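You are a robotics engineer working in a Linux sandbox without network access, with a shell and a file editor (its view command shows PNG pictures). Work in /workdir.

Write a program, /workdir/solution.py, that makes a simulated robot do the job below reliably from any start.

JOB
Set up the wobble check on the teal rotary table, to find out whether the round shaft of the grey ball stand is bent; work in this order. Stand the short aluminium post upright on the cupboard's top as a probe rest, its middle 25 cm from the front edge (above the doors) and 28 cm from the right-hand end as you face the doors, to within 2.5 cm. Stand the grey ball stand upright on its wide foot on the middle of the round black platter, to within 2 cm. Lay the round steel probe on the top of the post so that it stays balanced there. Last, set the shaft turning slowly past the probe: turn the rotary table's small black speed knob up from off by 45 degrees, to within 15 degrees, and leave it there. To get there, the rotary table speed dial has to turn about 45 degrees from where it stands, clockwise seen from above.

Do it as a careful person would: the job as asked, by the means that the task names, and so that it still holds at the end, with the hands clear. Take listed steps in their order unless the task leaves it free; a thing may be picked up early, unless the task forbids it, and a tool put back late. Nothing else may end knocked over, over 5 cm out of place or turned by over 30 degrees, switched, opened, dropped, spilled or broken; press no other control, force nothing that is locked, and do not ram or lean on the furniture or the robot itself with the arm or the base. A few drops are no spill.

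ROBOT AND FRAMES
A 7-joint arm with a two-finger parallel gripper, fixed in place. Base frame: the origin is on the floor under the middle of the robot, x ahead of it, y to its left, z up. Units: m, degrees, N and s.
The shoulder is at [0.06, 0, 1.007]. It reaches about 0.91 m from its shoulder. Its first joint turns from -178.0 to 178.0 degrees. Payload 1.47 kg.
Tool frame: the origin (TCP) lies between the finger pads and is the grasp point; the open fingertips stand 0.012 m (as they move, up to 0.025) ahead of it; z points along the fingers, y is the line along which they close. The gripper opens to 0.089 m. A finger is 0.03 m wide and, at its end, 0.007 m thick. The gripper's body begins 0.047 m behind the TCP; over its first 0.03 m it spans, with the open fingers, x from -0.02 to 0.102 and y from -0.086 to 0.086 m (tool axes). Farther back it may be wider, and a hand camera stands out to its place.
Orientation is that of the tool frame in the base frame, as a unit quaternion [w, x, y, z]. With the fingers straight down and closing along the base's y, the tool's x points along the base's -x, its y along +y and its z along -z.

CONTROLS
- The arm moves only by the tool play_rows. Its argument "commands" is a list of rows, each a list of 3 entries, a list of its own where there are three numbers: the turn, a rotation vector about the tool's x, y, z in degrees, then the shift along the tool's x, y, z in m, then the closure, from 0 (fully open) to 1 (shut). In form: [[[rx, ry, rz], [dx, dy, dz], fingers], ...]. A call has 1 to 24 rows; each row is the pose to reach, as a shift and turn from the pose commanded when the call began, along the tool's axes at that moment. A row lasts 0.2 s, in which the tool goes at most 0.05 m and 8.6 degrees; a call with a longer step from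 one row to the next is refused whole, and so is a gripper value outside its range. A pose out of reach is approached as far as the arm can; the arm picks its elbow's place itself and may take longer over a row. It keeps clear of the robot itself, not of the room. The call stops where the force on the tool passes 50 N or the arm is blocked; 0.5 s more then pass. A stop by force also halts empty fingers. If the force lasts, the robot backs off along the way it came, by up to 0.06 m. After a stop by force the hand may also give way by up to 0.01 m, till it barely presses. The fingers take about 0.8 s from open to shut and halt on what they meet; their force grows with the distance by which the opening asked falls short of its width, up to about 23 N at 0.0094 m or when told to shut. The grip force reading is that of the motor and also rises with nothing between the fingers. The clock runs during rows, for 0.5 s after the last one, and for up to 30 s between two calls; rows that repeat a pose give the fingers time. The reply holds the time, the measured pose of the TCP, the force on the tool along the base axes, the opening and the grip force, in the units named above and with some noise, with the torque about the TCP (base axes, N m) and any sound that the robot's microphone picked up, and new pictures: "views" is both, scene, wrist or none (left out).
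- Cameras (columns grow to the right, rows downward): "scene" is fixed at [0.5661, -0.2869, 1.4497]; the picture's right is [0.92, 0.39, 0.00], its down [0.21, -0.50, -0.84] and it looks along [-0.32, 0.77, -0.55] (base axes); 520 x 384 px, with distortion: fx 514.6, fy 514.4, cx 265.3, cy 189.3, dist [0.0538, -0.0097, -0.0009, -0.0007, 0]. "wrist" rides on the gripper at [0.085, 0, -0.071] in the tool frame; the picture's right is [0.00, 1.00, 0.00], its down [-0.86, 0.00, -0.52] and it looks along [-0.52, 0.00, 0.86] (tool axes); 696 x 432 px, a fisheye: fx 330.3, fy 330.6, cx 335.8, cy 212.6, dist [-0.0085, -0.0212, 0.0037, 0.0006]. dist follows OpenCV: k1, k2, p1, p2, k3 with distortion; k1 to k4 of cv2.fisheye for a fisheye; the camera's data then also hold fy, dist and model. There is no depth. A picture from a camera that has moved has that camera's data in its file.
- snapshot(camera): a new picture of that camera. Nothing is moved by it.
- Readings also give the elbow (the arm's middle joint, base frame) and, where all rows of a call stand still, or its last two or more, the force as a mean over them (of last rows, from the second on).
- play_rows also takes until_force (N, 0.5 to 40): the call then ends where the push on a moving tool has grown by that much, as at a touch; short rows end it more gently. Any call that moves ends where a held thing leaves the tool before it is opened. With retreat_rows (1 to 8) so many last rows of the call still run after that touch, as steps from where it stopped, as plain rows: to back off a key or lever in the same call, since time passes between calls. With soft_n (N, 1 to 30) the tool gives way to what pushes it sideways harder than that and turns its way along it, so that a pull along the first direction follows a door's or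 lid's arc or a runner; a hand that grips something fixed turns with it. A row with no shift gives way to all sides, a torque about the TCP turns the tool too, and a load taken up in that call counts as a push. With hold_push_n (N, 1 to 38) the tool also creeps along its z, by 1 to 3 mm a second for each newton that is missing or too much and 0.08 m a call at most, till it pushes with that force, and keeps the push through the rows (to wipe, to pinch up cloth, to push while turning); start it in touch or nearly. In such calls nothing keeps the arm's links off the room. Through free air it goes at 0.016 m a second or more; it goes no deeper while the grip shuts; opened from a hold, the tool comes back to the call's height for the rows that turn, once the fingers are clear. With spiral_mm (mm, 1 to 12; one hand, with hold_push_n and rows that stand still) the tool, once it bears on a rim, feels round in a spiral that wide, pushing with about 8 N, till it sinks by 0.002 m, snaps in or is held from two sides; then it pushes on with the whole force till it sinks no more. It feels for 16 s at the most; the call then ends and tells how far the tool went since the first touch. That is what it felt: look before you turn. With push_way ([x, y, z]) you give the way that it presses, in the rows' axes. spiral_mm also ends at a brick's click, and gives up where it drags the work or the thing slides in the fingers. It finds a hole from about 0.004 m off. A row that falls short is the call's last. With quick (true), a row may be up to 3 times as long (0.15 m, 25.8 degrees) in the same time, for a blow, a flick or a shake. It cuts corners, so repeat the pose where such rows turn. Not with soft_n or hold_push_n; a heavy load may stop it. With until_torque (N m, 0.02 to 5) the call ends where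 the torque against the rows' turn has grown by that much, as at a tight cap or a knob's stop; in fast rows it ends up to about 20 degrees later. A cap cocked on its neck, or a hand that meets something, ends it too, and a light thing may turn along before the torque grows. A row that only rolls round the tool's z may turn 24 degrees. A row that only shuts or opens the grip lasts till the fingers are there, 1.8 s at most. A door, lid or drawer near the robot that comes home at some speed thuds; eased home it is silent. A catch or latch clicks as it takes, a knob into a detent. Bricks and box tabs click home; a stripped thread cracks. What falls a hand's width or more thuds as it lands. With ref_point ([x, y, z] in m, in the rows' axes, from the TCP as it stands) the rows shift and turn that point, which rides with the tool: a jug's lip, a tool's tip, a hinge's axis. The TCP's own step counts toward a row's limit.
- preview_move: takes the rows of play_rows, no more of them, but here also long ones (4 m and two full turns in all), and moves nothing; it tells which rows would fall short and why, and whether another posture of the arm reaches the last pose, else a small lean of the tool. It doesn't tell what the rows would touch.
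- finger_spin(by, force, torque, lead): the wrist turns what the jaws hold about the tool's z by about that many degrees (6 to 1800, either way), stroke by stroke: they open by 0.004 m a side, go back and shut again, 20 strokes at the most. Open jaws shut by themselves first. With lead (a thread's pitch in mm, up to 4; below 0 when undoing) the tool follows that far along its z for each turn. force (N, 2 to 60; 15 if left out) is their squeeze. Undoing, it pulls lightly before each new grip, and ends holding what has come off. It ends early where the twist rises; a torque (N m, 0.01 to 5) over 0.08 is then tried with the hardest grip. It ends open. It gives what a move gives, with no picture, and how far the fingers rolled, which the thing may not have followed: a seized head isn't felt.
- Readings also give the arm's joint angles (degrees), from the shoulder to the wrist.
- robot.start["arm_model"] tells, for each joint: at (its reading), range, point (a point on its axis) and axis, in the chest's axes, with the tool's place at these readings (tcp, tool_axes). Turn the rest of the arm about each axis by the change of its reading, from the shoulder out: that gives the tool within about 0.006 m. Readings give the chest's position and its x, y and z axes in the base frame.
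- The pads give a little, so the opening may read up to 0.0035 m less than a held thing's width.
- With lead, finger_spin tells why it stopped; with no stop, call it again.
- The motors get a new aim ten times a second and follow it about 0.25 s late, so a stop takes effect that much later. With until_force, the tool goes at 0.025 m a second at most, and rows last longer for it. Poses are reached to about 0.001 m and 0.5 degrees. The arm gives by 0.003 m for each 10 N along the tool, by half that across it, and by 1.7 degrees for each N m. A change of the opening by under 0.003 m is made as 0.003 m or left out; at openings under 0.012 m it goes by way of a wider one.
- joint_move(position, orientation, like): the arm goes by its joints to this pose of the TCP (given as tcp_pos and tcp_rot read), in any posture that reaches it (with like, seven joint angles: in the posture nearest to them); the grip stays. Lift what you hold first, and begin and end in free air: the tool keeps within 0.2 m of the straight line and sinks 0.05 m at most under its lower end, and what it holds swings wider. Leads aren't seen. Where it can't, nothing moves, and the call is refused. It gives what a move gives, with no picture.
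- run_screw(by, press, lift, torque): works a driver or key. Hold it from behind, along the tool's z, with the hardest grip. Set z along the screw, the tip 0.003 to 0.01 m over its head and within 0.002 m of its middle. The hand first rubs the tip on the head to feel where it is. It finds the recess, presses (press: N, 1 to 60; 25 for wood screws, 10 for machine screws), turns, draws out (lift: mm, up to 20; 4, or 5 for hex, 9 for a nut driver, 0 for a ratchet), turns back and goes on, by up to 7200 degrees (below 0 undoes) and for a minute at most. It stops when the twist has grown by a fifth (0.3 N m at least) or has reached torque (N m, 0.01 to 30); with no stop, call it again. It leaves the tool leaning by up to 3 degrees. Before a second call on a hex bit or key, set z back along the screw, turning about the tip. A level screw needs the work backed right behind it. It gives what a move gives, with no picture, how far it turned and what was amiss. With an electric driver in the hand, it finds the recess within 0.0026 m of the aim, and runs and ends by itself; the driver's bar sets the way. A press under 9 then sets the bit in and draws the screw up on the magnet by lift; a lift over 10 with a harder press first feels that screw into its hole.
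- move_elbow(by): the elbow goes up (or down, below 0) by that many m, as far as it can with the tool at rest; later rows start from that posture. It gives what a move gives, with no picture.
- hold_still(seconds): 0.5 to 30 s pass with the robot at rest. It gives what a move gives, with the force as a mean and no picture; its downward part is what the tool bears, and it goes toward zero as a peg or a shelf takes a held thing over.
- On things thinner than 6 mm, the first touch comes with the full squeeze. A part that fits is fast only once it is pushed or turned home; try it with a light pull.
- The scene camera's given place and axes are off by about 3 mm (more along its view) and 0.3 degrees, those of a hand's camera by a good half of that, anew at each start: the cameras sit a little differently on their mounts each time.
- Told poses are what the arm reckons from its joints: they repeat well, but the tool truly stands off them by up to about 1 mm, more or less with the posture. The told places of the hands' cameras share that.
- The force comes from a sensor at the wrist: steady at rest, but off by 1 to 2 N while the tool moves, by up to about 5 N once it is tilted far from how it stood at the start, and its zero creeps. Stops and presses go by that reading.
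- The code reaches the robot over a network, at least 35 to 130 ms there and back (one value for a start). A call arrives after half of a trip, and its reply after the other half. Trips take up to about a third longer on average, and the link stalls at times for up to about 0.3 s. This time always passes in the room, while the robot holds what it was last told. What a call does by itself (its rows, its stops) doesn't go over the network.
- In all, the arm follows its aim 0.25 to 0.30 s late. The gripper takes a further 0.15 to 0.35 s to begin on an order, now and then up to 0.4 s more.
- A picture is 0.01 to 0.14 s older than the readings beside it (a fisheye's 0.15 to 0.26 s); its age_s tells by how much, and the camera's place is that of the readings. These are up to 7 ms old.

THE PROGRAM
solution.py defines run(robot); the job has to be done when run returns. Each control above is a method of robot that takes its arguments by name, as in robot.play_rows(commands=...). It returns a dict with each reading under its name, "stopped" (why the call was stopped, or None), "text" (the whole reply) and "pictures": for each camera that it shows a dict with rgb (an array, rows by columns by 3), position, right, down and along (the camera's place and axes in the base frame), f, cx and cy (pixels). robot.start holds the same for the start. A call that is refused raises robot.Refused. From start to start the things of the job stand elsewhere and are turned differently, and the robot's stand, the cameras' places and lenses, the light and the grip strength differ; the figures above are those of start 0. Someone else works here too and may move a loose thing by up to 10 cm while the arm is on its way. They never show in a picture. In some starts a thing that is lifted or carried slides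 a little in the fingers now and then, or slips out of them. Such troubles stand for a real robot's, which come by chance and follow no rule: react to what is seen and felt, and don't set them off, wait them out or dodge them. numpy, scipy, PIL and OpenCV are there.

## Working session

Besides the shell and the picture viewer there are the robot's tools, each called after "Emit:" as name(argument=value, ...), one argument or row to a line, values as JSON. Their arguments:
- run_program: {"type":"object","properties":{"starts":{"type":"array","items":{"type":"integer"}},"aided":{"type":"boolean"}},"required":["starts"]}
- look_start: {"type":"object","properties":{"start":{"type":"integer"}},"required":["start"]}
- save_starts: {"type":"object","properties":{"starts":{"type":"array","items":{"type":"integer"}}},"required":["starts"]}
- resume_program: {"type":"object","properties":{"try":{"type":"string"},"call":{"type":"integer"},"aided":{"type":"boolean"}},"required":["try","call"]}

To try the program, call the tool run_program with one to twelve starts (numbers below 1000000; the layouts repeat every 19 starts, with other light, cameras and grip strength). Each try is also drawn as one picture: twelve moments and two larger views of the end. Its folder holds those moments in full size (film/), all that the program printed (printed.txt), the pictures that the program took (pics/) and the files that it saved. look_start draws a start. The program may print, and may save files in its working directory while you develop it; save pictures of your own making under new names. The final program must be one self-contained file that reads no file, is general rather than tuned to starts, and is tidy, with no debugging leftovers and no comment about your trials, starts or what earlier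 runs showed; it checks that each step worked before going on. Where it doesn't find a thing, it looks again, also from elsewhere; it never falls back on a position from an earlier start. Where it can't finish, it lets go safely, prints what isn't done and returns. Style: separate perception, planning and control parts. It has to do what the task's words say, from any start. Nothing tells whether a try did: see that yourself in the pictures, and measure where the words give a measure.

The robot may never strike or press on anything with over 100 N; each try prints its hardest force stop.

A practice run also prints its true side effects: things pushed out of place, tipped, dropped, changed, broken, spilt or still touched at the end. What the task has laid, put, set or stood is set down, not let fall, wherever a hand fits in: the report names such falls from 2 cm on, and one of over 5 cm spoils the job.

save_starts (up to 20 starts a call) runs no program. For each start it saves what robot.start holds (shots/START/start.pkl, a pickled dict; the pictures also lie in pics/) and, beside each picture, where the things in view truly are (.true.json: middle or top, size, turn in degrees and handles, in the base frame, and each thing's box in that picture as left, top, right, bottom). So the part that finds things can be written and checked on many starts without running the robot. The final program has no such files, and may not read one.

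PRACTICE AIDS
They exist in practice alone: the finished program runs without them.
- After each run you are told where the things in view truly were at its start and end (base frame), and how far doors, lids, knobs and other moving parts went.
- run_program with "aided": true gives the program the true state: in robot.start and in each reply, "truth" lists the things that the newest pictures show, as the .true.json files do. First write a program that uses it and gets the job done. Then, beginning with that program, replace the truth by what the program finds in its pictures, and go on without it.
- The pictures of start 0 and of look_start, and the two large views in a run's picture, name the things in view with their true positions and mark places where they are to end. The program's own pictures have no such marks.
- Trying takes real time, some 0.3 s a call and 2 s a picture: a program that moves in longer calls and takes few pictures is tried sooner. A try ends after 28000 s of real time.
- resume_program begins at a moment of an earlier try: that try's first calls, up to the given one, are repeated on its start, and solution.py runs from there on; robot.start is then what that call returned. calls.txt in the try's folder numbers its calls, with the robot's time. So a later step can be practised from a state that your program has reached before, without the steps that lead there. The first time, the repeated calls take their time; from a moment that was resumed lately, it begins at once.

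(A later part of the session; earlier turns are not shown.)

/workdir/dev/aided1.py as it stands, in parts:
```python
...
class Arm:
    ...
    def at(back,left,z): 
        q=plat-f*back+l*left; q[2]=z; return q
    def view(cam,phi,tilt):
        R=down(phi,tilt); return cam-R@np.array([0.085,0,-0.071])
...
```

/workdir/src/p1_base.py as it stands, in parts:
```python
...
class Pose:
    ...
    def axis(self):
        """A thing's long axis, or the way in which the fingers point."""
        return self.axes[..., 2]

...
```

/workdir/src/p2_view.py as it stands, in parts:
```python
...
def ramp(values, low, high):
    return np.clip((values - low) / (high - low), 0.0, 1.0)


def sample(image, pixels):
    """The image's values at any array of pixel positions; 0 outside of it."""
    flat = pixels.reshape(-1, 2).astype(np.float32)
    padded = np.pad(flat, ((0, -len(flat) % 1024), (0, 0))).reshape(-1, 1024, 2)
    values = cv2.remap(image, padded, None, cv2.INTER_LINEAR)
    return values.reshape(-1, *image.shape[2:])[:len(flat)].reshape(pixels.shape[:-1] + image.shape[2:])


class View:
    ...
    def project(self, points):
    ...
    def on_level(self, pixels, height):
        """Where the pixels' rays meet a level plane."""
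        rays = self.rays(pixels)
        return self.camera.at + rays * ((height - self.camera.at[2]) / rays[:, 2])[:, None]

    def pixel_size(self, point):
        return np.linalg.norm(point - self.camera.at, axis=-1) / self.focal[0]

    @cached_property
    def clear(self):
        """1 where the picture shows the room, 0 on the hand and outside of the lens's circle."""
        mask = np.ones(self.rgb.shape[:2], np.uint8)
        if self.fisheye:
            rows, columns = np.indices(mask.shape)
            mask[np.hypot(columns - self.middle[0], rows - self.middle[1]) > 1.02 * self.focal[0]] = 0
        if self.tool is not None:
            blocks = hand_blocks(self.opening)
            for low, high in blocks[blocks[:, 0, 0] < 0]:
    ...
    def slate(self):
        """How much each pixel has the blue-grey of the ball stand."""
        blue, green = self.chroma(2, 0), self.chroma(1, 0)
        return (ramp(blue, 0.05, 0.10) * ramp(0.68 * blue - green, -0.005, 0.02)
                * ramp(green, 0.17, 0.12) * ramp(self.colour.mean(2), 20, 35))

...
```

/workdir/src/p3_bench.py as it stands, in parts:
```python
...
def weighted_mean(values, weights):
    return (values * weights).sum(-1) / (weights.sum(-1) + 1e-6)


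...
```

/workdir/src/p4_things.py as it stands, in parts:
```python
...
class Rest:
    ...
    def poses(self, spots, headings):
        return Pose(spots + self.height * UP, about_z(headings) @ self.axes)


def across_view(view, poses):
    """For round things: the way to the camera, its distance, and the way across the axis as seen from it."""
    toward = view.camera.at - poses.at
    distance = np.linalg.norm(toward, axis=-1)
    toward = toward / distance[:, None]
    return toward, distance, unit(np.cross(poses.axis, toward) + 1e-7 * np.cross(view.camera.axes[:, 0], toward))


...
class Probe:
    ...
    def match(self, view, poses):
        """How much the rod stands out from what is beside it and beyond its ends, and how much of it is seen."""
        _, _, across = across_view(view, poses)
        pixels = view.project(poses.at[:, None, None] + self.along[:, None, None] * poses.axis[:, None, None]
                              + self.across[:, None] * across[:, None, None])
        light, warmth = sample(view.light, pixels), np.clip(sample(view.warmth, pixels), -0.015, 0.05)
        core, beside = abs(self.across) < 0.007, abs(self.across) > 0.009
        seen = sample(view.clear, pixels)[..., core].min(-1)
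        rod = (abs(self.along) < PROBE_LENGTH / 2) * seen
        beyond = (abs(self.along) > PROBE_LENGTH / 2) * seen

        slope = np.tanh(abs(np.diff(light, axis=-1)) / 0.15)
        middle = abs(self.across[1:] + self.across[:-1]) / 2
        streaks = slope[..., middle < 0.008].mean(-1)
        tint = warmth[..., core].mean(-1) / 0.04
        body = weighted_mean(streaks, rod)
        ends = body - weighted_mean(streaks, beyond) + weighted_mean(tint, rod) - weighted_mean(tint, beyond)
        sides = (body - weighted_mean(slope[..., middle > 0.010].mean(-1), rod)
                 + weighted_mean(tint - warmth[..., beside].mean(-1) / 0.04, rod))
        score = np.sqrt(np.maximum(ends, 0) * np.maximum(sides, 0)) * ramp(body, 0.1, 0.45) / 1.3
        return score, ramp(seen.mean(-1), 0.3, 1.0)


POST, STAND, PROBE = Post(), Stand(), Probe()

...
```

```bash
cd /workdir && python3 - <<'E'
s=open('src/p2_view.py').read()
a=s.index("        return (ramp(blue, 0.05"); b=s.index("    @cached_property\n    def warmth")
s=s[:a]+"""        return (ramp(blue, 0.03, 0.07) * ramp(green, 0.010, 0.030) * ramp(green, 0.15, 0.10)
                * ramp(0.85 * blue - green, 0.0, 0.012))

"""+s[b:]
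open('src/p2_view.py','w').write(s)

s=open('src/p4_things.py').read()
a=s.index("        _, _, across = across_view(view, poses)\n        pixels = view.project(poses.at[:, None, None]"); b=s.index("POST, STAND, PROBE = ")
s=s[:a]+'''        toward, _, across = across_view(view, poses)
        on_rod = abs(self.along) < PROBE_LENGTH / 2
        near_end = ~on_rod & (self.along * (poses.axis * toward).sum(1)[:, None] > 0)
        bulge = np.where(near_end, -1, 1)[..., None] * np.sqrt(np.maximum(PROBE_RADIUS ** 2 - self.across ** 2, 0))
        pixels = view.project(poses.at[:, None, None] + self.along[:, None, None] * poses.axis[:, None, None]
                              + self.across[:, None] * across[:, None, None]
                              + bulge[..., None] * np.cross(across, poses.axis)[:, None, None])
        light, warmth = sample(view.light, pixels), np.clip(sample(view.warmth, pixels), -0.01, 0.04) / 0.04
        core = abs(self.across) < 0.007
        seen = sample(view.clear, pixels)[..., core].min(-1)
        rod, beyond = on_rod * seen, ~on_rod * seen

        slope = np.tanh(np.diff(light, axis=-1) / 0.15)
        inner = abs(self.across[1:] + self.across[:-1]) / 2 < 0.008
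        rough, tint = abs(slope)[..., inner].mean(-1), warmth[..., core].mean(-1)
        ends = weighted_mean(rough + tint, rod) - weighted_mean(rough + tint, beyond)

        streaks = abs(weighted_mean(np.swapaxes(slope, 1, 2), rod[:, None]))
        tints = weighted_mean(np.swapaxes(warmth, 1, 2), rod[:, None])
        body = streaks[:, inner].mean(1)
        sides = (body - streaks[:, [0, 1, -2, -1]].mean(1) + tints[:, core].mean(1)
                 - np.maximum(tints[:, :3].mean(1), tints[:, -3:].mean(1)) / 2 - tints[:, [0, 1, -2, -1]].mean(1) / 2)
        straight = body / (weighted_mean(rough, rod) + 0.02)
        score = np.sqrt(np.maximum(ends, 0) * np.maximum(sides, 0)) * ramp(body, 0.1, 0.35) * ramp(straight, 0.3, 0.75)
        return score / 1.3, ramp(seen.mean(-1), 0.3, 1.0)


'''+s[b:]
open('src/p4_things.py','w').write(s)
E
python3 dev/t3.py | grep -v post
```

```text
t0 ball   | [ 1.7 -2.2 -0.1] 0d s0.93 f0.00 o0.72 1s | [ 1.2 -1.3 -0.1] 0d s0.88 f0.00 o0.78 1s | [ 0.2 -1.2 -0.1] 0d s0.89 f0.00 o0.80 1s
t0 probe  | [ 3.  -2.9 -0.1] 0d s0.80 f0.39 o0.00 4s | [ 5.  -3.1 -0.1] 1d s0.76 f0.46 o0.00 2s | [-2.2 17.8 -0.1] 1d s0.68 f0.40 o0.00 0s
t1 ball   | [-0.6  0.8  4.2] 0d s0.91 f0.00 o0.71 1s | [ -6.  -11.7   4.2] 0d s0.93 f0.00 o0.72 1s | [-122.9 -137.5   -7.8] 0d s0.23 f0.23 o0.19 1s
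t1 probe  | [ 3.2 -1.2  4.2] 0d s0.70 f0.59 o0.00 3s | [2.7 0.9 4.2] 0d s0.74 f0.59 o0.00 1s | [  -9.8 -184.2   59.2] 47d s0.80 f0.80 o0.00 1s
t2 ball   | [ 2.  -0.9  0.6] 0d s0.90 f0.00 o0.70 1s | [-15.6 -15.7   0.6] 0d s0.93 f0.00 o0.80 1s | [-135.1 -120.9    0.6] 0d s0.18 f0.18 o0.16 1s
t2 probe  | [ 3.1 -2.8  0.6] -1d s0.75 f0.47 o0.00 4s | [ 3.1 -1.4  0.6] -1d s0.72 f0.48 o0.00 2s | [6.6 3.4 0.6] 1d s0.64 f0.55 o0.00 1s
t3 ball   | [ 0.6 -1.2  2.1] 0d s0.95 f0.00 o0.72 1s | [1.  0.6 2.1] 0d s0.92 f0.00 o0.81 1s | [-0.7  0.9  2.1] 0d s0.88 f0.00 o0.81 1s
t3 probe  | [0.3 2.1 2.1] 0d s0.66 f0.43 o0.00 3s | [0.2 1.2 2.1] -0d s0.73 f0.45 o0.00 1s | [ 125.  -316.1    2.1] 36d s0.50 f0.50 o0.00 0s
t4 ball   | [ 0.7 -1.3 -0.7] 0d s0.92 f0.00 o0.71 1s | [-0.5 -1.8 -0.7] 0d s0.94 f0.00 o0.70 1s | [-119.4 -129.2  -12.7] 0d s0.18 f0.18 o0.14 1s
t4 probe  | [ 3.5 -2.3 -0.7] 1d s0.69 f0.40 o0.00 4s | [ 0.2 -0.  -0.7] 2d s0.68 f0.48 o0.00 1s | [ 113.6 -308.1   -0.7] 38d s0.39 f0.39 o0.00 0s
t7 ball   | [-1.  -0.5  2.5] 0d s0.94 f0.00 o0.71 1s | [-0.2  4.1  2.5] 0d s0.81 f0.00 o0.73 1s | [-0.6  2.1  2.5] 0d s0.89 f0.00 o0.78 1s
t7 probe  | [-0.1 -1.4  2.5] -1d s0.79 f0.55 o0.00 4s | [ 1.3 -0.4  2.5] -2d s0.87 f0.58 o0.00 1s | [4.3 5.7 2.5] 1d s0.67 f0.50 o0.00 0s
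```

```bash
cd /workdir; ls -la . src dev runs; wc -l src/*.py; cat src/p1_base.py
```

```text
.:
total 40
drwxr-xr-x  8 agent agent 4096 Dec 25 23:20 .
drwxr-xr-x 22 root  root  4096 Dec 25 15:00 ..
drwxr-xr-x  2 agent agent 4096 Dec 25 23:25 dev
drwxr-xr-x  2 agent agent 4096 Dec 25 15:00 pics
drwxr-xr-x 10 agent agent 4096 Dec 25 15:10 runs
drwxr-xr-x 21 agent agent 4096 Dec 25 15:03 shots
-rw-r--r--  1 agent agent 5824 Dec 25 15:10 solution.py
drwxr-xr-x  2 agent agent 4096 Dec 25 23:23 src
drwxr-xr-x  3 agent agent 4096 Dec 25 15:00 start0

dev:
total 16256
drwxr-xr-x 2 agent agent    4096 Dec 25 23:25 .
drwxr-xr-x 8 agent agent    4096 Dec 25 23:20 ..
-rw-r--r-- 1 agent agent 1859060 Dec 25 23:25 a.png
-rw-r--r-- 1 agent agent    5824 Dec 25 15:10 aided1.py
-rw-r--r-- 1 agent agent 1575730 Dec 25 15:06 b.png
-rw-r--r-- 1 agent agent    2239 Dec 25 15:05 base.py
-rw-r--r-- 1 agent agent    1421 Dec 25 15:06 cam.py
-rw-r--r-- 1 agent agent     783 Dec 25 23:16 chroma.py
-rw-r--r-- 1 agent agent    1386 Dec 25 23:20 lib.py
-rw-r--r-- 1 agent agent 1529648 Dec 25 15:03 m_scene_0.png
-rw-r--r-- 1 agent agent 1758927 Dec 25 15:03 m_scene_1.png
-rw-r--r-- 1 agent agent 2125777 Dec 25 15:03 m_scene_2.png
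-rw-r--r-- 1 agent agent 2348168 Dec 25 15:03 m_wrist_0.png
-rw-r--r-- 1 agent agent 2502040 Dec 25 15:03 m_wrist_1.png
-rw-r--r-- 1 agent agent 2863154 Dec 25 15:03 m_wrist_2.png
-rw-r--r-- 1 agent agent    1093 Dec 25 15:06 meas.py
-rw-r--r-- 1 agent agent     550 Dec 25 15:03 mont.py
-rw-r--r-- 1 agent agent     470 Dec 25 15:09 sheet.py
-rw-r--r-- 1 agent agent     462 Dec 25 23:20 t1.py
-rw-r--r-- 1 agent agent     706 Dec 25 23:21 t2.py
-rw-r--r-- 1 agent agent    1275 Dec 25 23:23 t3.py
-rw-r--r-- 1 agent agent     847 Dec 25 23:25 t4.py
-rw-r--r-- 1 agent agent     984 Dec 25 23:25 t5.py
-rw-r--r-- 1 agent agent     628 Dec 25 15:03 tab.py

runs:
total 40
drwxr-xr-x 10 agent agent 4096 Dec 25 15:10 .
drwxr-xr-x  8 agent agent 4096 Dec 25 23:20 ..
drwxr-xr-x  4 agent agent 4096 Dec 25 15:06 002_start0
drwxr-xr-x  4 agent agent 4096 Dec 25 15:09 003_start0
drwxr-xr-x  4 agent agent 4096 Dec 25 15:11 004_start1
drwxr-xr-x  4 agent agent 4096 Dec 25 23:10 004_start16
drwxr-xr-x  4 agent agent 4096 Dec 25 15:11 004_start2
drwxr-xr-x  4 agent agent 4096 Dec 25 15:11 004_start3
drwxr-xr-x  4 agent agent 4096 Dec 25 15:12 004_start4
drwxr-xr-x  4 agent agent 4096 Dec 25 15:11 004_start7

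src:
total 52
drwxr-xr-x 2 agent agent  4096 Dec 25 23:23 .
drwxr-xr-x 8 agent agent  4096 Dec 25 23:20 ..
-rw-r--r-- 1 agent agent  5237 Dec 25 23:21 p1_base.py
-rw-r--r-- 1 agent agent  5766 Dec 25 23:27 p2_view.py
-rw-r--r-- 1 agent agent 10815 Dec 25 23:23 p3_bench.py
-rw-r--r-- 1 agent agent 12663 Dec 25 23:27 p4_things.py
  146 src/p1_base.py
  126 src/p2_view.py
  210 src/p3_bench.py
  253 src/p4_things.py
  735 total
"""Sets up the wobble check on the rotary table.

The post goes to its place on the cupboard's top, the ball stand onto the platter, the probe
onto the post, and last the speed knob is turned up. Parts: sizes, geometry, perception,
planning, control, the job. Units are m, degrees and N; points are in the base frame.
"""
from dataclasses import dataclass
from functools import cached_property

import cv2
import numpy as np
from scipy.optimize import least_squares
from scipy.spatial.transform import Rotation

# ======================================================================================
# What the job asks, and the sizes of the things
# ======================================================================================

POST_FROM_FRONT, POST_FROM_END = 0.25, 0.28
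KNOB_TURN = 45.0

POST_SIDE, POST_HEIGHT = 0.040, 0.080
STAND_HEIGHT, STAND_FOOT, STAND_SHAFT = 0.062, 0.026, 0.0122    # the last two are radii
STAND_RIM, STAND_CONE = 0.004, 0.018                            # heights at which the cone begins and ends
PROBE_LENGTH, PROBE_RADIUS = 0.088, 0.008

# The rotary table in its own frame: from the middle of the platter's top, to the back, left and up.
PLATTER_RADIUS, MAT_RADIUS = 0.080, 0.075
CASE_FRONT, CASE_BACK, CASE_SIDE, CASE_TOP, CASE_FOOT = -0.175, 0.085, 0.085, -0.009, -0.064
LABEL_FRONT, LABEL_BACK, LABEL_SIDE = -0.1675, -0.0925, 0.075
KNOB_AT, KNOB_RADIUS, KNOB_TOP = -0.125, 0.014, 0.015

CUPBOARD_DEPTH, DOOR_THICKNESS = 0.45, 0.019

MAX_OPENING = 0.089
HAND_CAMERA = np.array([0.085, 0.0, -0.071])
UP = np.array([0.0, 0.0, 1.0])


class Trouble(Exception):
    """A move or a search did not work out; the step may be tried again."""


# ======================================================================================
# Geometry
# ======================================================================================

def wrap(angle, period=360.0):
    return (angle + period / 2) % period - period / 2


def unit(vector):
    return vector / (np.linalg.norm(vector, axis=-1, keepdims=True) + 1e-12)


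def level(heading):
    """The level unit vector with this heading."""
    angle = np.radians(heading)
    return np.stack([np.cos(angle), np.sin(angle), np.zeros_like(angle)], -1)


def heading_of(vector):
    return float(np.degrees(np.arctan2(vector[1], vector[0])))


def turned(rotation_vector):
    return Rotation.from_rotvec(rotation_vector, degrees=True).as_matrix()


def about_z(angle):
    return turned(np.multiply.outer(angle, UP))


def tool_axes(heading, tilt=0.0, lean=0.0):
    """Fingers down with the camera's side toward the heading, leant sideways, then tilted camera up."""
    return about_z(heading) @ turned([180.0 + lean, 0, 0]) @ turned([0, tilt, 0])


def lattice(*ticks):
    """All combinations of the ticks, one in each row."""
    return np.stack(np.meshgrid(*ticks, indexing="ij"), -1).reshape(-1, len(ticks)).astype(float)


def span(low, high, step):
    return np.linspace(low, high, int(np.ceil((high - low) / step - 1e-9)) + 1)


@dataclass
class Pose:
    """A place and three axes (the columns); with leading dimensions, many of them."""
    at: np.ndarray
    axes: np.ndarray

    def outward(self, points):
        return points @ np.swapaxes(self.axes, -1, -2) + (self.at[:, None] if self.at.ndim > 1 else self.at)

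    def inward(self, points):
        return (points - self.at) @ self.axes

    def __matmul__(self, other):
        return Pose(self.at + self.axes @ other.at, self.axes @ other.axes)

    def __getitem__(self, index):
        return Pose(self.at[index], self.axes[index])

    def inverse(self):
        return Pose(-self.at @ self.axes, self.axes.T)

    def shifted(self, shift):
        return Pose(self.at + shift, self.axes)

    @property
    def axis(self):
        """A thing's long axis, or the way in which the fingers point."""
        return self.axes[..., 2]

    @property
    def heading(self):
        """Where the x axis points, leaving a turn about y aside."""
        return heading_of(np.cross(self.axes[:, 1], UP) * np.sign(self.axes[2, 2]))


def fingertip_reach(opening):
    """How far the fingertips stand ahead of the TCP; they swing forward as they close."""
    return np.sqrt(0.055 ** 2 - (opening / 2 - 0.009) ** 2) - 0.030


def hand_blocks(opening):
    """The hand as blocks in the tool frame, each given by its low and high corner."""
    tip, inside = fingertip_reach(opening), opening / 2
    blocks = [((-0.022, -0.052, -0.085), (0.022, 0.052, -0.047)),
              ((-0.045, -0.055, -0.200), (0.045, 0.055, -0.085)),
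              ((0.066, -0.020, -0.095), (0.103, 0.020, -0.052))]
    for start, end, thickness in ((0.0, 0.012, 0.007), (0.012, 0.036, 0.012), (0.036, 0.052, 0.022),
                                  (0.052, 0.090, 0.041)):
        for low, high in ((inside, inside + thickness), (-inside - thickness, -inside)):
            blocks.append(((-0.016, low, tip - end), (0.016, high, tip - start)))
    return np.array(blocks)


def block_points(low, high, step):
    """Points over the faces of a block."""
    points = lattice(*(span(a, b, step) for a, b in zip(low, high)))
    return points[np.any(np.isclose(points, low) | np.isclose(points, high), axis=1)]
```

```bash
cd /workdir; cat src/p2_view.py src/p3_bench.py
```

```text
# ======================================================================================
# Perception: pictures
# ======================================================================================

def blurred(image, sigma):
    return cv2.GaussianBlur(image, (0, 0), sigma)


def ramp(values, low, high):
    return np.clip((values - low) / (high - low), 0.0, 1.0)


def sample(image, pixels):
    """The image's values at any array of pixel positions; 0 outside of it."""
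    flat = pixels.reshape(-1, 2).astype(np.float32)
    padded = np.pad(flat, ((0, -len(flat) % 1024), (0, 0))).reshape(-1, 1024, 2)
    values = cv2.remap(image, padded, None, cv2.INTER_LINEAR)
    return values.reshape(-1, *image.shape[2:])[:len(flat)].reshape(pixels.shape[:-1] + image.shape[2:])


class View:
    """A picture with its camera's model; for the hand's camera also the tool's pose and opening."""

    def __init__(self, picture, tool=None, opening=None):
        self.rgb = np.asarray(picture["rgb"], np.float32)
        self.told = Pose(np.array(picture["position"], float),
                         np.array([picture["right"], picture["down"], picture["along"]], float).T)
        self.camera = self.told
        self.focal = np.array([picture["f"], picture.get("fy", picture["f"])])
        self.middle = np.array([picture["cx"], picture["cy"]])
        self.dist = list(picture.get("dist", [])) + [0.0] * 5
        self.fisheye = picture.get("model") == "fisheye"
        self.tool, self.opening = tool, opening
        self.cast = None

    def remount(self, error):
        """Allows for the camera's shift (m) and turn (degrees) on its mount."""
        self.camera = self.told @ Pose(error[:3], turned(error[3:]))

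    def project(self, points):
        local = self.camera.inward(points).astype(np.float32)
        x, y, z = local[..., 0], local[..., 1], local[..., 2]
        k = self.dist
        if self.fisheye:
            radius = np.sqrt(x * x + y * y) + 1e-9
            angle = np.minimum(np.arctan2(radius, z), 1.5)
            a2 = angle * angle
            scale = angle * (1 + a2 * (k[0] + a2 * (k[1] + a2 * (k[2] + a2 * k[3])))) / radius
            x, y = x * scale, y * scale
        else:
            z = np.maximum(z, 1e-3)
            x, y = x / z, y / z
            r2 = np.minimum(x * x + y * y, 2.0)
            scale = 1 + r2 * (k[0] + r2 * (k[1] + r2 * k[4]))
            x, y = (x * scale + 2 * k[2] * x * y + k[3] * (r2 + 2 * x * x),
                    y * scale + 2 * k[3] * x * y + k[2] * (r2 + 2 * y * y))
        return np.stack([x * self.focal[0] + self.middle[0], y * self.focal[1] + self.middle[1]], -1)

    def rays(self, pixels):
        matrix = np.array([[self.focal[0], 0, self.middle[0]], [0, self.focal[1], self.middle[1]], [0, 0, 1]])
        pixels = np.asarray(pixels, float).reshape(-1, 1, 2)
        flat = (cv2.fisheye.undistortPoints(pixels, matrix, np.array(self.dist[:4])) if self.fisheye
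                else cv2.undistortPoints(pixels, matrix, np.array(self.dist[:5])))[:, 0]
        return unit(np.c_[flat, np.ones(len(flat))] @ self.camera.axes.T)

    def on_level(self, pixels, height):
        """Where the pixels' rays meet a level plane."""
        rays = self.rays(pixels)
        return self.camera.at + rays * ((height - self.camera.at[2]) / rays[:, 2])[:, None]

    def pixel_size(self, point):
        return np.linalg.norm(point - self.camera.at, axis=-1) / self.focal[0]

    @cached_property
    def clear(self):
        """1 where the picture shows the room, 0 on the hand and outside of the lens's circle."""
        mask = np.ones(self.rgb.shape[:2], np.uint8)
        if self.fisheye:
            rows, columns = np.indices(mask.shape)
            mask[np.hypot(columns - self.middle[0], rows - self.middle[1]) > 1.02 * self.focal[0]] = 0
        if self.tool is not None:
            blocks = hand_blocks(self.opening)
            for low, high in blocks[blocks[:, 0, 0] < 0]:
                outline = self.project(self.tool.outward(block_points(low, high, 0.02)))
                cv2.fillConvexPoly(mask, cv2.convexHull(np.round(outline).astype(np.int32)), 0)
        return cv2.erode(mask, np.ones((5, 5), np.uint8), borderValue=0).astype(np.float32)

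    @cached_property
    def colour(self):
        """The picture without its colour cast: the one given, or else that of its middle tones."""
        soft = blurred(self.rgb, 1.0)
        cast = self.cast
        if cast is None:
            tones = soft[(self.clear > 0) & (soft.mean(2) > 45) & (soft.mean(2) < 230)]
            cast = np.median(tones / tones.mean(1, keepdims=True), axis=0) if len(tones) else np.ones(3)
        return (soft / cast).astype(np.float32)

    def chroma(self, plus, minus):
        return (self.colour[..., plus] - self.colour[..., minus]) / (self.colour.mean(2) + 15)

    @cached_property
    def light(self):
        return np.log(blurred(self.rgb.mean(2), 0.6) + 15)

    @cached_property
    def teal(self):
        return ramp(self.chroma(1, 0), 0.12, 0.28) * ramp(self.chroma(2, 0), 0.2, 0.4)

    @cached_property
    def slate(self):
        """How much each pixel has the blue-grey of the ball stand."""
        blue, green = self.chroma(2, 0), self.chroma(1, 0)
        return (ramp(blue, 0.03, 0.07) * ramp(green, 0.010, 0.030) * ramp(green, 0.15, 0.10)
                * ramp(0.85 * blue - green, 0.0, 0.012))

    @cached_property
    def warmth(self):
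        """Red over green: steel looks a little warmer than the cupboard's paint."""
        return self.chroma(0, 1)

    @cached_property
    def busy(self):
        """How much fine contrast there is around each pixel."""
        return ramp(blurred(abs(blurred(self.light, 0.8) - blurred(self.light, 3.0)), 5.0), 0.0, 0.04)


# ======================================================================================
# Perception: fitting tools
# ======================================================================================

def weighted_mean(values, weights):
    return (values * weights).sum(-1) / (weights.sum(-1) + 1e-6)


def correlation(values, pattern, weights, floor):
    """Normalised correlation along the last axis; a spread below the floor counts as blank."""
    values = values - weighted_mean(values, weights)[..., None]
    pattern = pattern - weighted_mean(pattern, weights)[..., None]
    return weighted_mean(values * pattern, weights) / np.sqrt(
        (weighted_mean(values ** 2, weights) + floor ** 2) * weighted_mean(pattern ** 2, weights) + 1e-9)


def in_batches(score, candidates, size=1000):
    return np.concatenate([score(candidates[i:i + size]) for i in range(0, len(candidates), size)])


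def climb(score, start, spread, rounds=9, count=120):
    """The best parameters near the start and their score, by the cross-entropy method."""
    random = np.random.default_rng(0)
    best = mean = np.array(start, float)
    shape, top = np.diag(spread), -np.inf
    for _ in range(rounds):
        tries = mean + random.standard_normal((count, len(shape))) @ shape
        tries[0] = best
        scores = score(tries)
        order = np.argsort(-scores)[:count // 8]
        best, top = tries[order[0]], scores[order[0]]
        shape = (tries[order] - mean) / np.sqrt(len(order))
        mean = tries[order].mean(0)
    return best, float(top)


def distinct_best(places, scores, count, apart):
    """Indices of the best candidates that lie apart from each other."""
    scores, chosen = scores.copy(), []
    while len(chosen) < count and np.isfinite(scores).any():
        chosen.append(int(np.argmax(scores)))
        scores[np.linalg.norm(places - places[chosen[-1]], axis=1) < apart] = -np.inf
    return chosen


def blob_middles(mask, count, least):
    """The middles of the largest blobs."""
    _, _, stats, middles = cv2.connectedComponentsWithStats(mask.astype(np.uint8))
    areas = stats[1:, cv2.CC_STAT_AREA]
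    return [middles[1 + i] for i in np.argsort(-areas)[:count] if areas[i] >= least]


# ======================================================================================
# Perception: the rotary table, the cupboard and the knob
# ======================================================================================

def table_pose(parameters):
    return Pose(parameters[..., :3], about_z(parameters[..., 3]))


def table_match(views, parameters):
    """How well the teal case, the white label and the black platter lie where they should."""
    back, left = lattice(span(CASE_FRONT - 0.02, CASE_BACK + 0.02, 0.0125), span(-0.105, 0.105, 0.0125)).T
    points = np.c_[back, left, np.full(len(back), CASE_TOP)]
    case = (back > CASE_FRONT) & (back < CASE_BACK) & (abs(left) < CASE_SIDE)
    label = (back > LABEL_FRONT) & (back < LABEL_BACK) & (abs(left) < LABEL_SIDE)
    platter = np.hypot(back, left) < PLATTER_RADIUS
    teal = 1.0 * (case & ~label & ~platter)
    light = np.select([label, platter, case], [1.0, -1.0, -0.4], 0.3)
    total, weight = 0.0, 0.3
    for view in views:
        pixels = view.project(table_pose(parameters).outward(points))
        seen = sample(view.clear, pixels)
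        share = ramp(seen.mean(-1), 0.3, 0.8)
        total = total + share * (correlation(sample(blurred(view.teal, 2), pixels), teal, seen, 0.1)
                                 + correlation(sample(blurred(view.light, 2), pixels), light, seen, 0.1)) / 2
        weight = weight + share
    return total / weight


def find_table(views):
    """The rotary table's rough place and heading, searched along the rays to teal blobs; or None."""
    seeds = []
    for view in views:
        mask = cv2.morphologyEx(1.0 * (view.teal * view.clear > 0.5), cv2.MORPH_CLOSE, np.ones((15, 15)))
        for middle in blob_middles(mask, 3, 150):
            for distance, heading in lattice(span(0.2, 1.6, 0.035), span(0, 345, 15)):
                point = view.camera.at + distance * view.rays(middle)[0]
                if 0.3 < point[2] < 1.2 and np.hypot(*point[:2]) < 1.1:
                    seeds.append([*(point + 0.045 * level(heading) + 0.02 * UP), heading])
    if not seeds:
        return None
    seeds = np.array(seeds)
    scores = in_batches(lambda tries: table_match(views, tries), seeds)
    fits = [climb(lambda tries: table_match(views, tries), seeds[i], [0.02, 0.02, 0.02, 8.0], rounds=12)
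            for i in distinct_best(seeds * [1, 1, 1, 0.002], scores, 5, 0.06)]
    parameters, score = max(fits, key=lambda fit: fit[1])
    return parameters if score > 0.35 else None


def table_outline():
    """Points on the label's and the black mat's edges, and the way to the bright side of each."""
    along, across = span(LABEL_FRONT + 0.008, LABEL_BACK - 0.008, 0.006), span(-0.066, 0.066, 0.008)
    points, normals = [], []
    for backs, lefts, normal in ((along, [LABEL_SIDE], (0, -1, 0)), (along, [-LABEL_SIDE], (0, 1, 0)),
                                 ([LABEL_BACK], across, (-1, 0, 0)), ([LABEL_FRONT], across, (1, 0, 0))):
        points.append(lattice(backs, lefts, [CASE_TOP]))
        normals.append(np.tile(normal, (len(points[-1]), 1)))
    ring = level(span(0, 354, 6))
    return np.vstack(points + [MAT_RADIUS * ring]), np.vstack(normals + [ring])


def fit_table(views, rough):
    """Fits the table's edges in pictures of the hand's camera, and with them that camera's mounting error."""
    points, normals = table_outline()
    guess = np.r_[rough, np.zeros(7)]
    doubt = np.array([0.002] * 3 + [0.2] * 3 + [0.5])

    def misses(values, edges):
        table, parts = table_pose(values[:4]), []
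        for view, (pixels, good) in zip(views, edges):
            view.remount(values[4:10])
            here = view.project(table.outward(points))
            across = unit(view.project(table.outward(points + 0.002 * normals)) - here)
            parts.append((((pixels - here) * across).sum(1) - values[10])[good])
        return np.concatenate(parts + [0.8 * values[4:] / doubt])

    for reach in (0.012, 0.005, 0.003):
        steps, edges = span(-reach, reach, 0.00025), []
        for view in views:
            view.remount(guess[4:10])
            lines = view.project(table_pose(guess[:4]).outward(
                (points[:, None] + steps[:, None] * normals[:, None]).reshape(-1, 3))).reshape(len(points), -1, 2)
            slope = np.gradient(sample(blurred(view.rgb.mean(2), 0.8), lines), axis=1)
            peak = slope.max(1, keepdims=True)
            near = abs(np.arange(len(steps)) - slope.argmax(1)[:, None]) <= 8
            weights = np.maximum(slope - 0.6 * peak, 0) * near + 1e-9
            pixels = (lines * weights[..., None]).sum(1) / weights.sum(1, keepdims=True)
            edges.append((pixels, (peak[:, 0] > 1.5) & (sample(view.clear, lines).min(1) > 0.5)))
        scale = np.r_[0.002, 0.002, 0.002, 0.5, doubt]
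        fit = least_squares(lambda step: misses(guess + step * scale, edges), np.zeros(11),
                            jac=lambda step: np.array([
                                (misses(guess + (step + d) * scale, edges) - misses(guess + (step - d) * scale, edges))
                                / 0.2 for d in 0.1 * np.eye(11)]).T, loss="soft_l1", f_scale=0.5)
        guess = guess + fit.x * scale
    if np.sum(abs(misses(guess, edges)[:-7]) < 1.0) < 0.5 * len(points) * len(views):
        raise Trouble("the rotary table's edges are not seen well enough")
    return table_pose(guess[:4]), guess[4:10]


def hidden_by_block(view, pose, low, high):
    """1 at the pixels which a block covers."""
    mask = np.zeros(view.clear.shape, np.float32)
    outline = view.project(pose.outward(block_points(np.array(low), np.array(high), 0.03)))
    return cv2.fillConvexPoly(mask, cv2.convexHull(np.round(outline).astype(np.int32)), 1.0)


def find_corner(views, table):
    """The corner of the cupboard's top at the front edge and the right-hand end; x runs back, y left.

    The front edge is the dark joint above the doors, with the doors' own edge just beyond it.
    """
    masks = [view.clear * (1 - hidden_by_block(view, table, (CASE_FRONT - 0.004, -CASE_SIDE - 0.004, CASE_FOOT),
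                                               (CASE_BACK + 0.004, CASE_SIDE + 0.004, 0.003))) for view in views]
    images = [np.log(blurred(view.rgb, 0.6) + 15) for view in views]

    def strips(frame, offsets, stations, swap):
        points = lattice(offsets, stations, [0.0])[:, [1, 0, 2] if swap else [0, 1, 2]]
        for view, image, mask in zip(views, images, masks):
            pixels = view.project(frame.outward(points)).reshape(len(offsets), len(stations), 2)
            yield sample(image, pixels), sample(mask, pixels) > 0.99

    def away(strip, by):
        return np.roll(strip, -by, axis=0)

    def step(colours, seen):
        """For each line, the share of it along which the colour changes, taken over short stretches."""
        change = cv2.blur(away(colours, 2) - away(colours, -2), (7, 1))
        both = away(seen, 3) & away(seen, -3)
        both[:3] = both[-3:] = False
        return (ramp(np.abs(change).max(-1), 0.01, 0.10) * both).sum(1), both.sum(1)

    def joint(colours, seen):
        light = cv2.blur(colours.mean(-1), (5, 1))
        both = away(seen, 4) & away(seen, -4)
        both[:4] = both[-4:] = False
        return (ramp(np.minimum(away(light, 4), away(light, -4)) - light, 0.01, 0.08) * both).sum(1), both.sum(1)

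    def pooled(test, samples):
        sums, counts = np.sum([test(*strip) for strip in samples], axis=0)
        return sums / np.maximum(counts, 50)

    offsets, fronts = span(-0.45, CASE_FRONT, 0.001), []
    for skew in span(-12, 12, 0.4):
        frame = Pose(table.at + CASE_FOOT * UP, table.axes @ about_z(skew))
        samples = list(strips(frame, offsets, span(-0.10, 0.30, 0.004), False))
        scores = pooled(joint, samples) + 0.3 * away(pooled(step, samples), -round(DOOR_THICKNESS / 0.001))
        fronts.append((scores.max(), offsets[scores.argmax()], frame))
    front_score, front, frame = max(fronts, key=lambda found: found[0])

    offsets = span(-0.40, -CASE_SIDE, 0.001)
    samples = list(strips(frame, offsets, span(front + 0.01, front + CUPBOARD_DEPTH - 0.03, 0.004), True))
    scores = pooled(step, samples)
    scores = np.convolve(scores, np.ones(3) / 3, "same")
    peaks = np.flatnonzero((scores > 0.75 * scores.max()) & (scores >= cv2.dilate(scores, np.ones((15, 1)))[:, 0]))
    if front_score < 0.5 or scores.max() < 0.45:
        raise Trouble("the cupboard's edges are not seen well enough")
    return Pose(frame.outward(np.array([front, offsets[peaks[-1]], 0.0])), frame.axes)
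```

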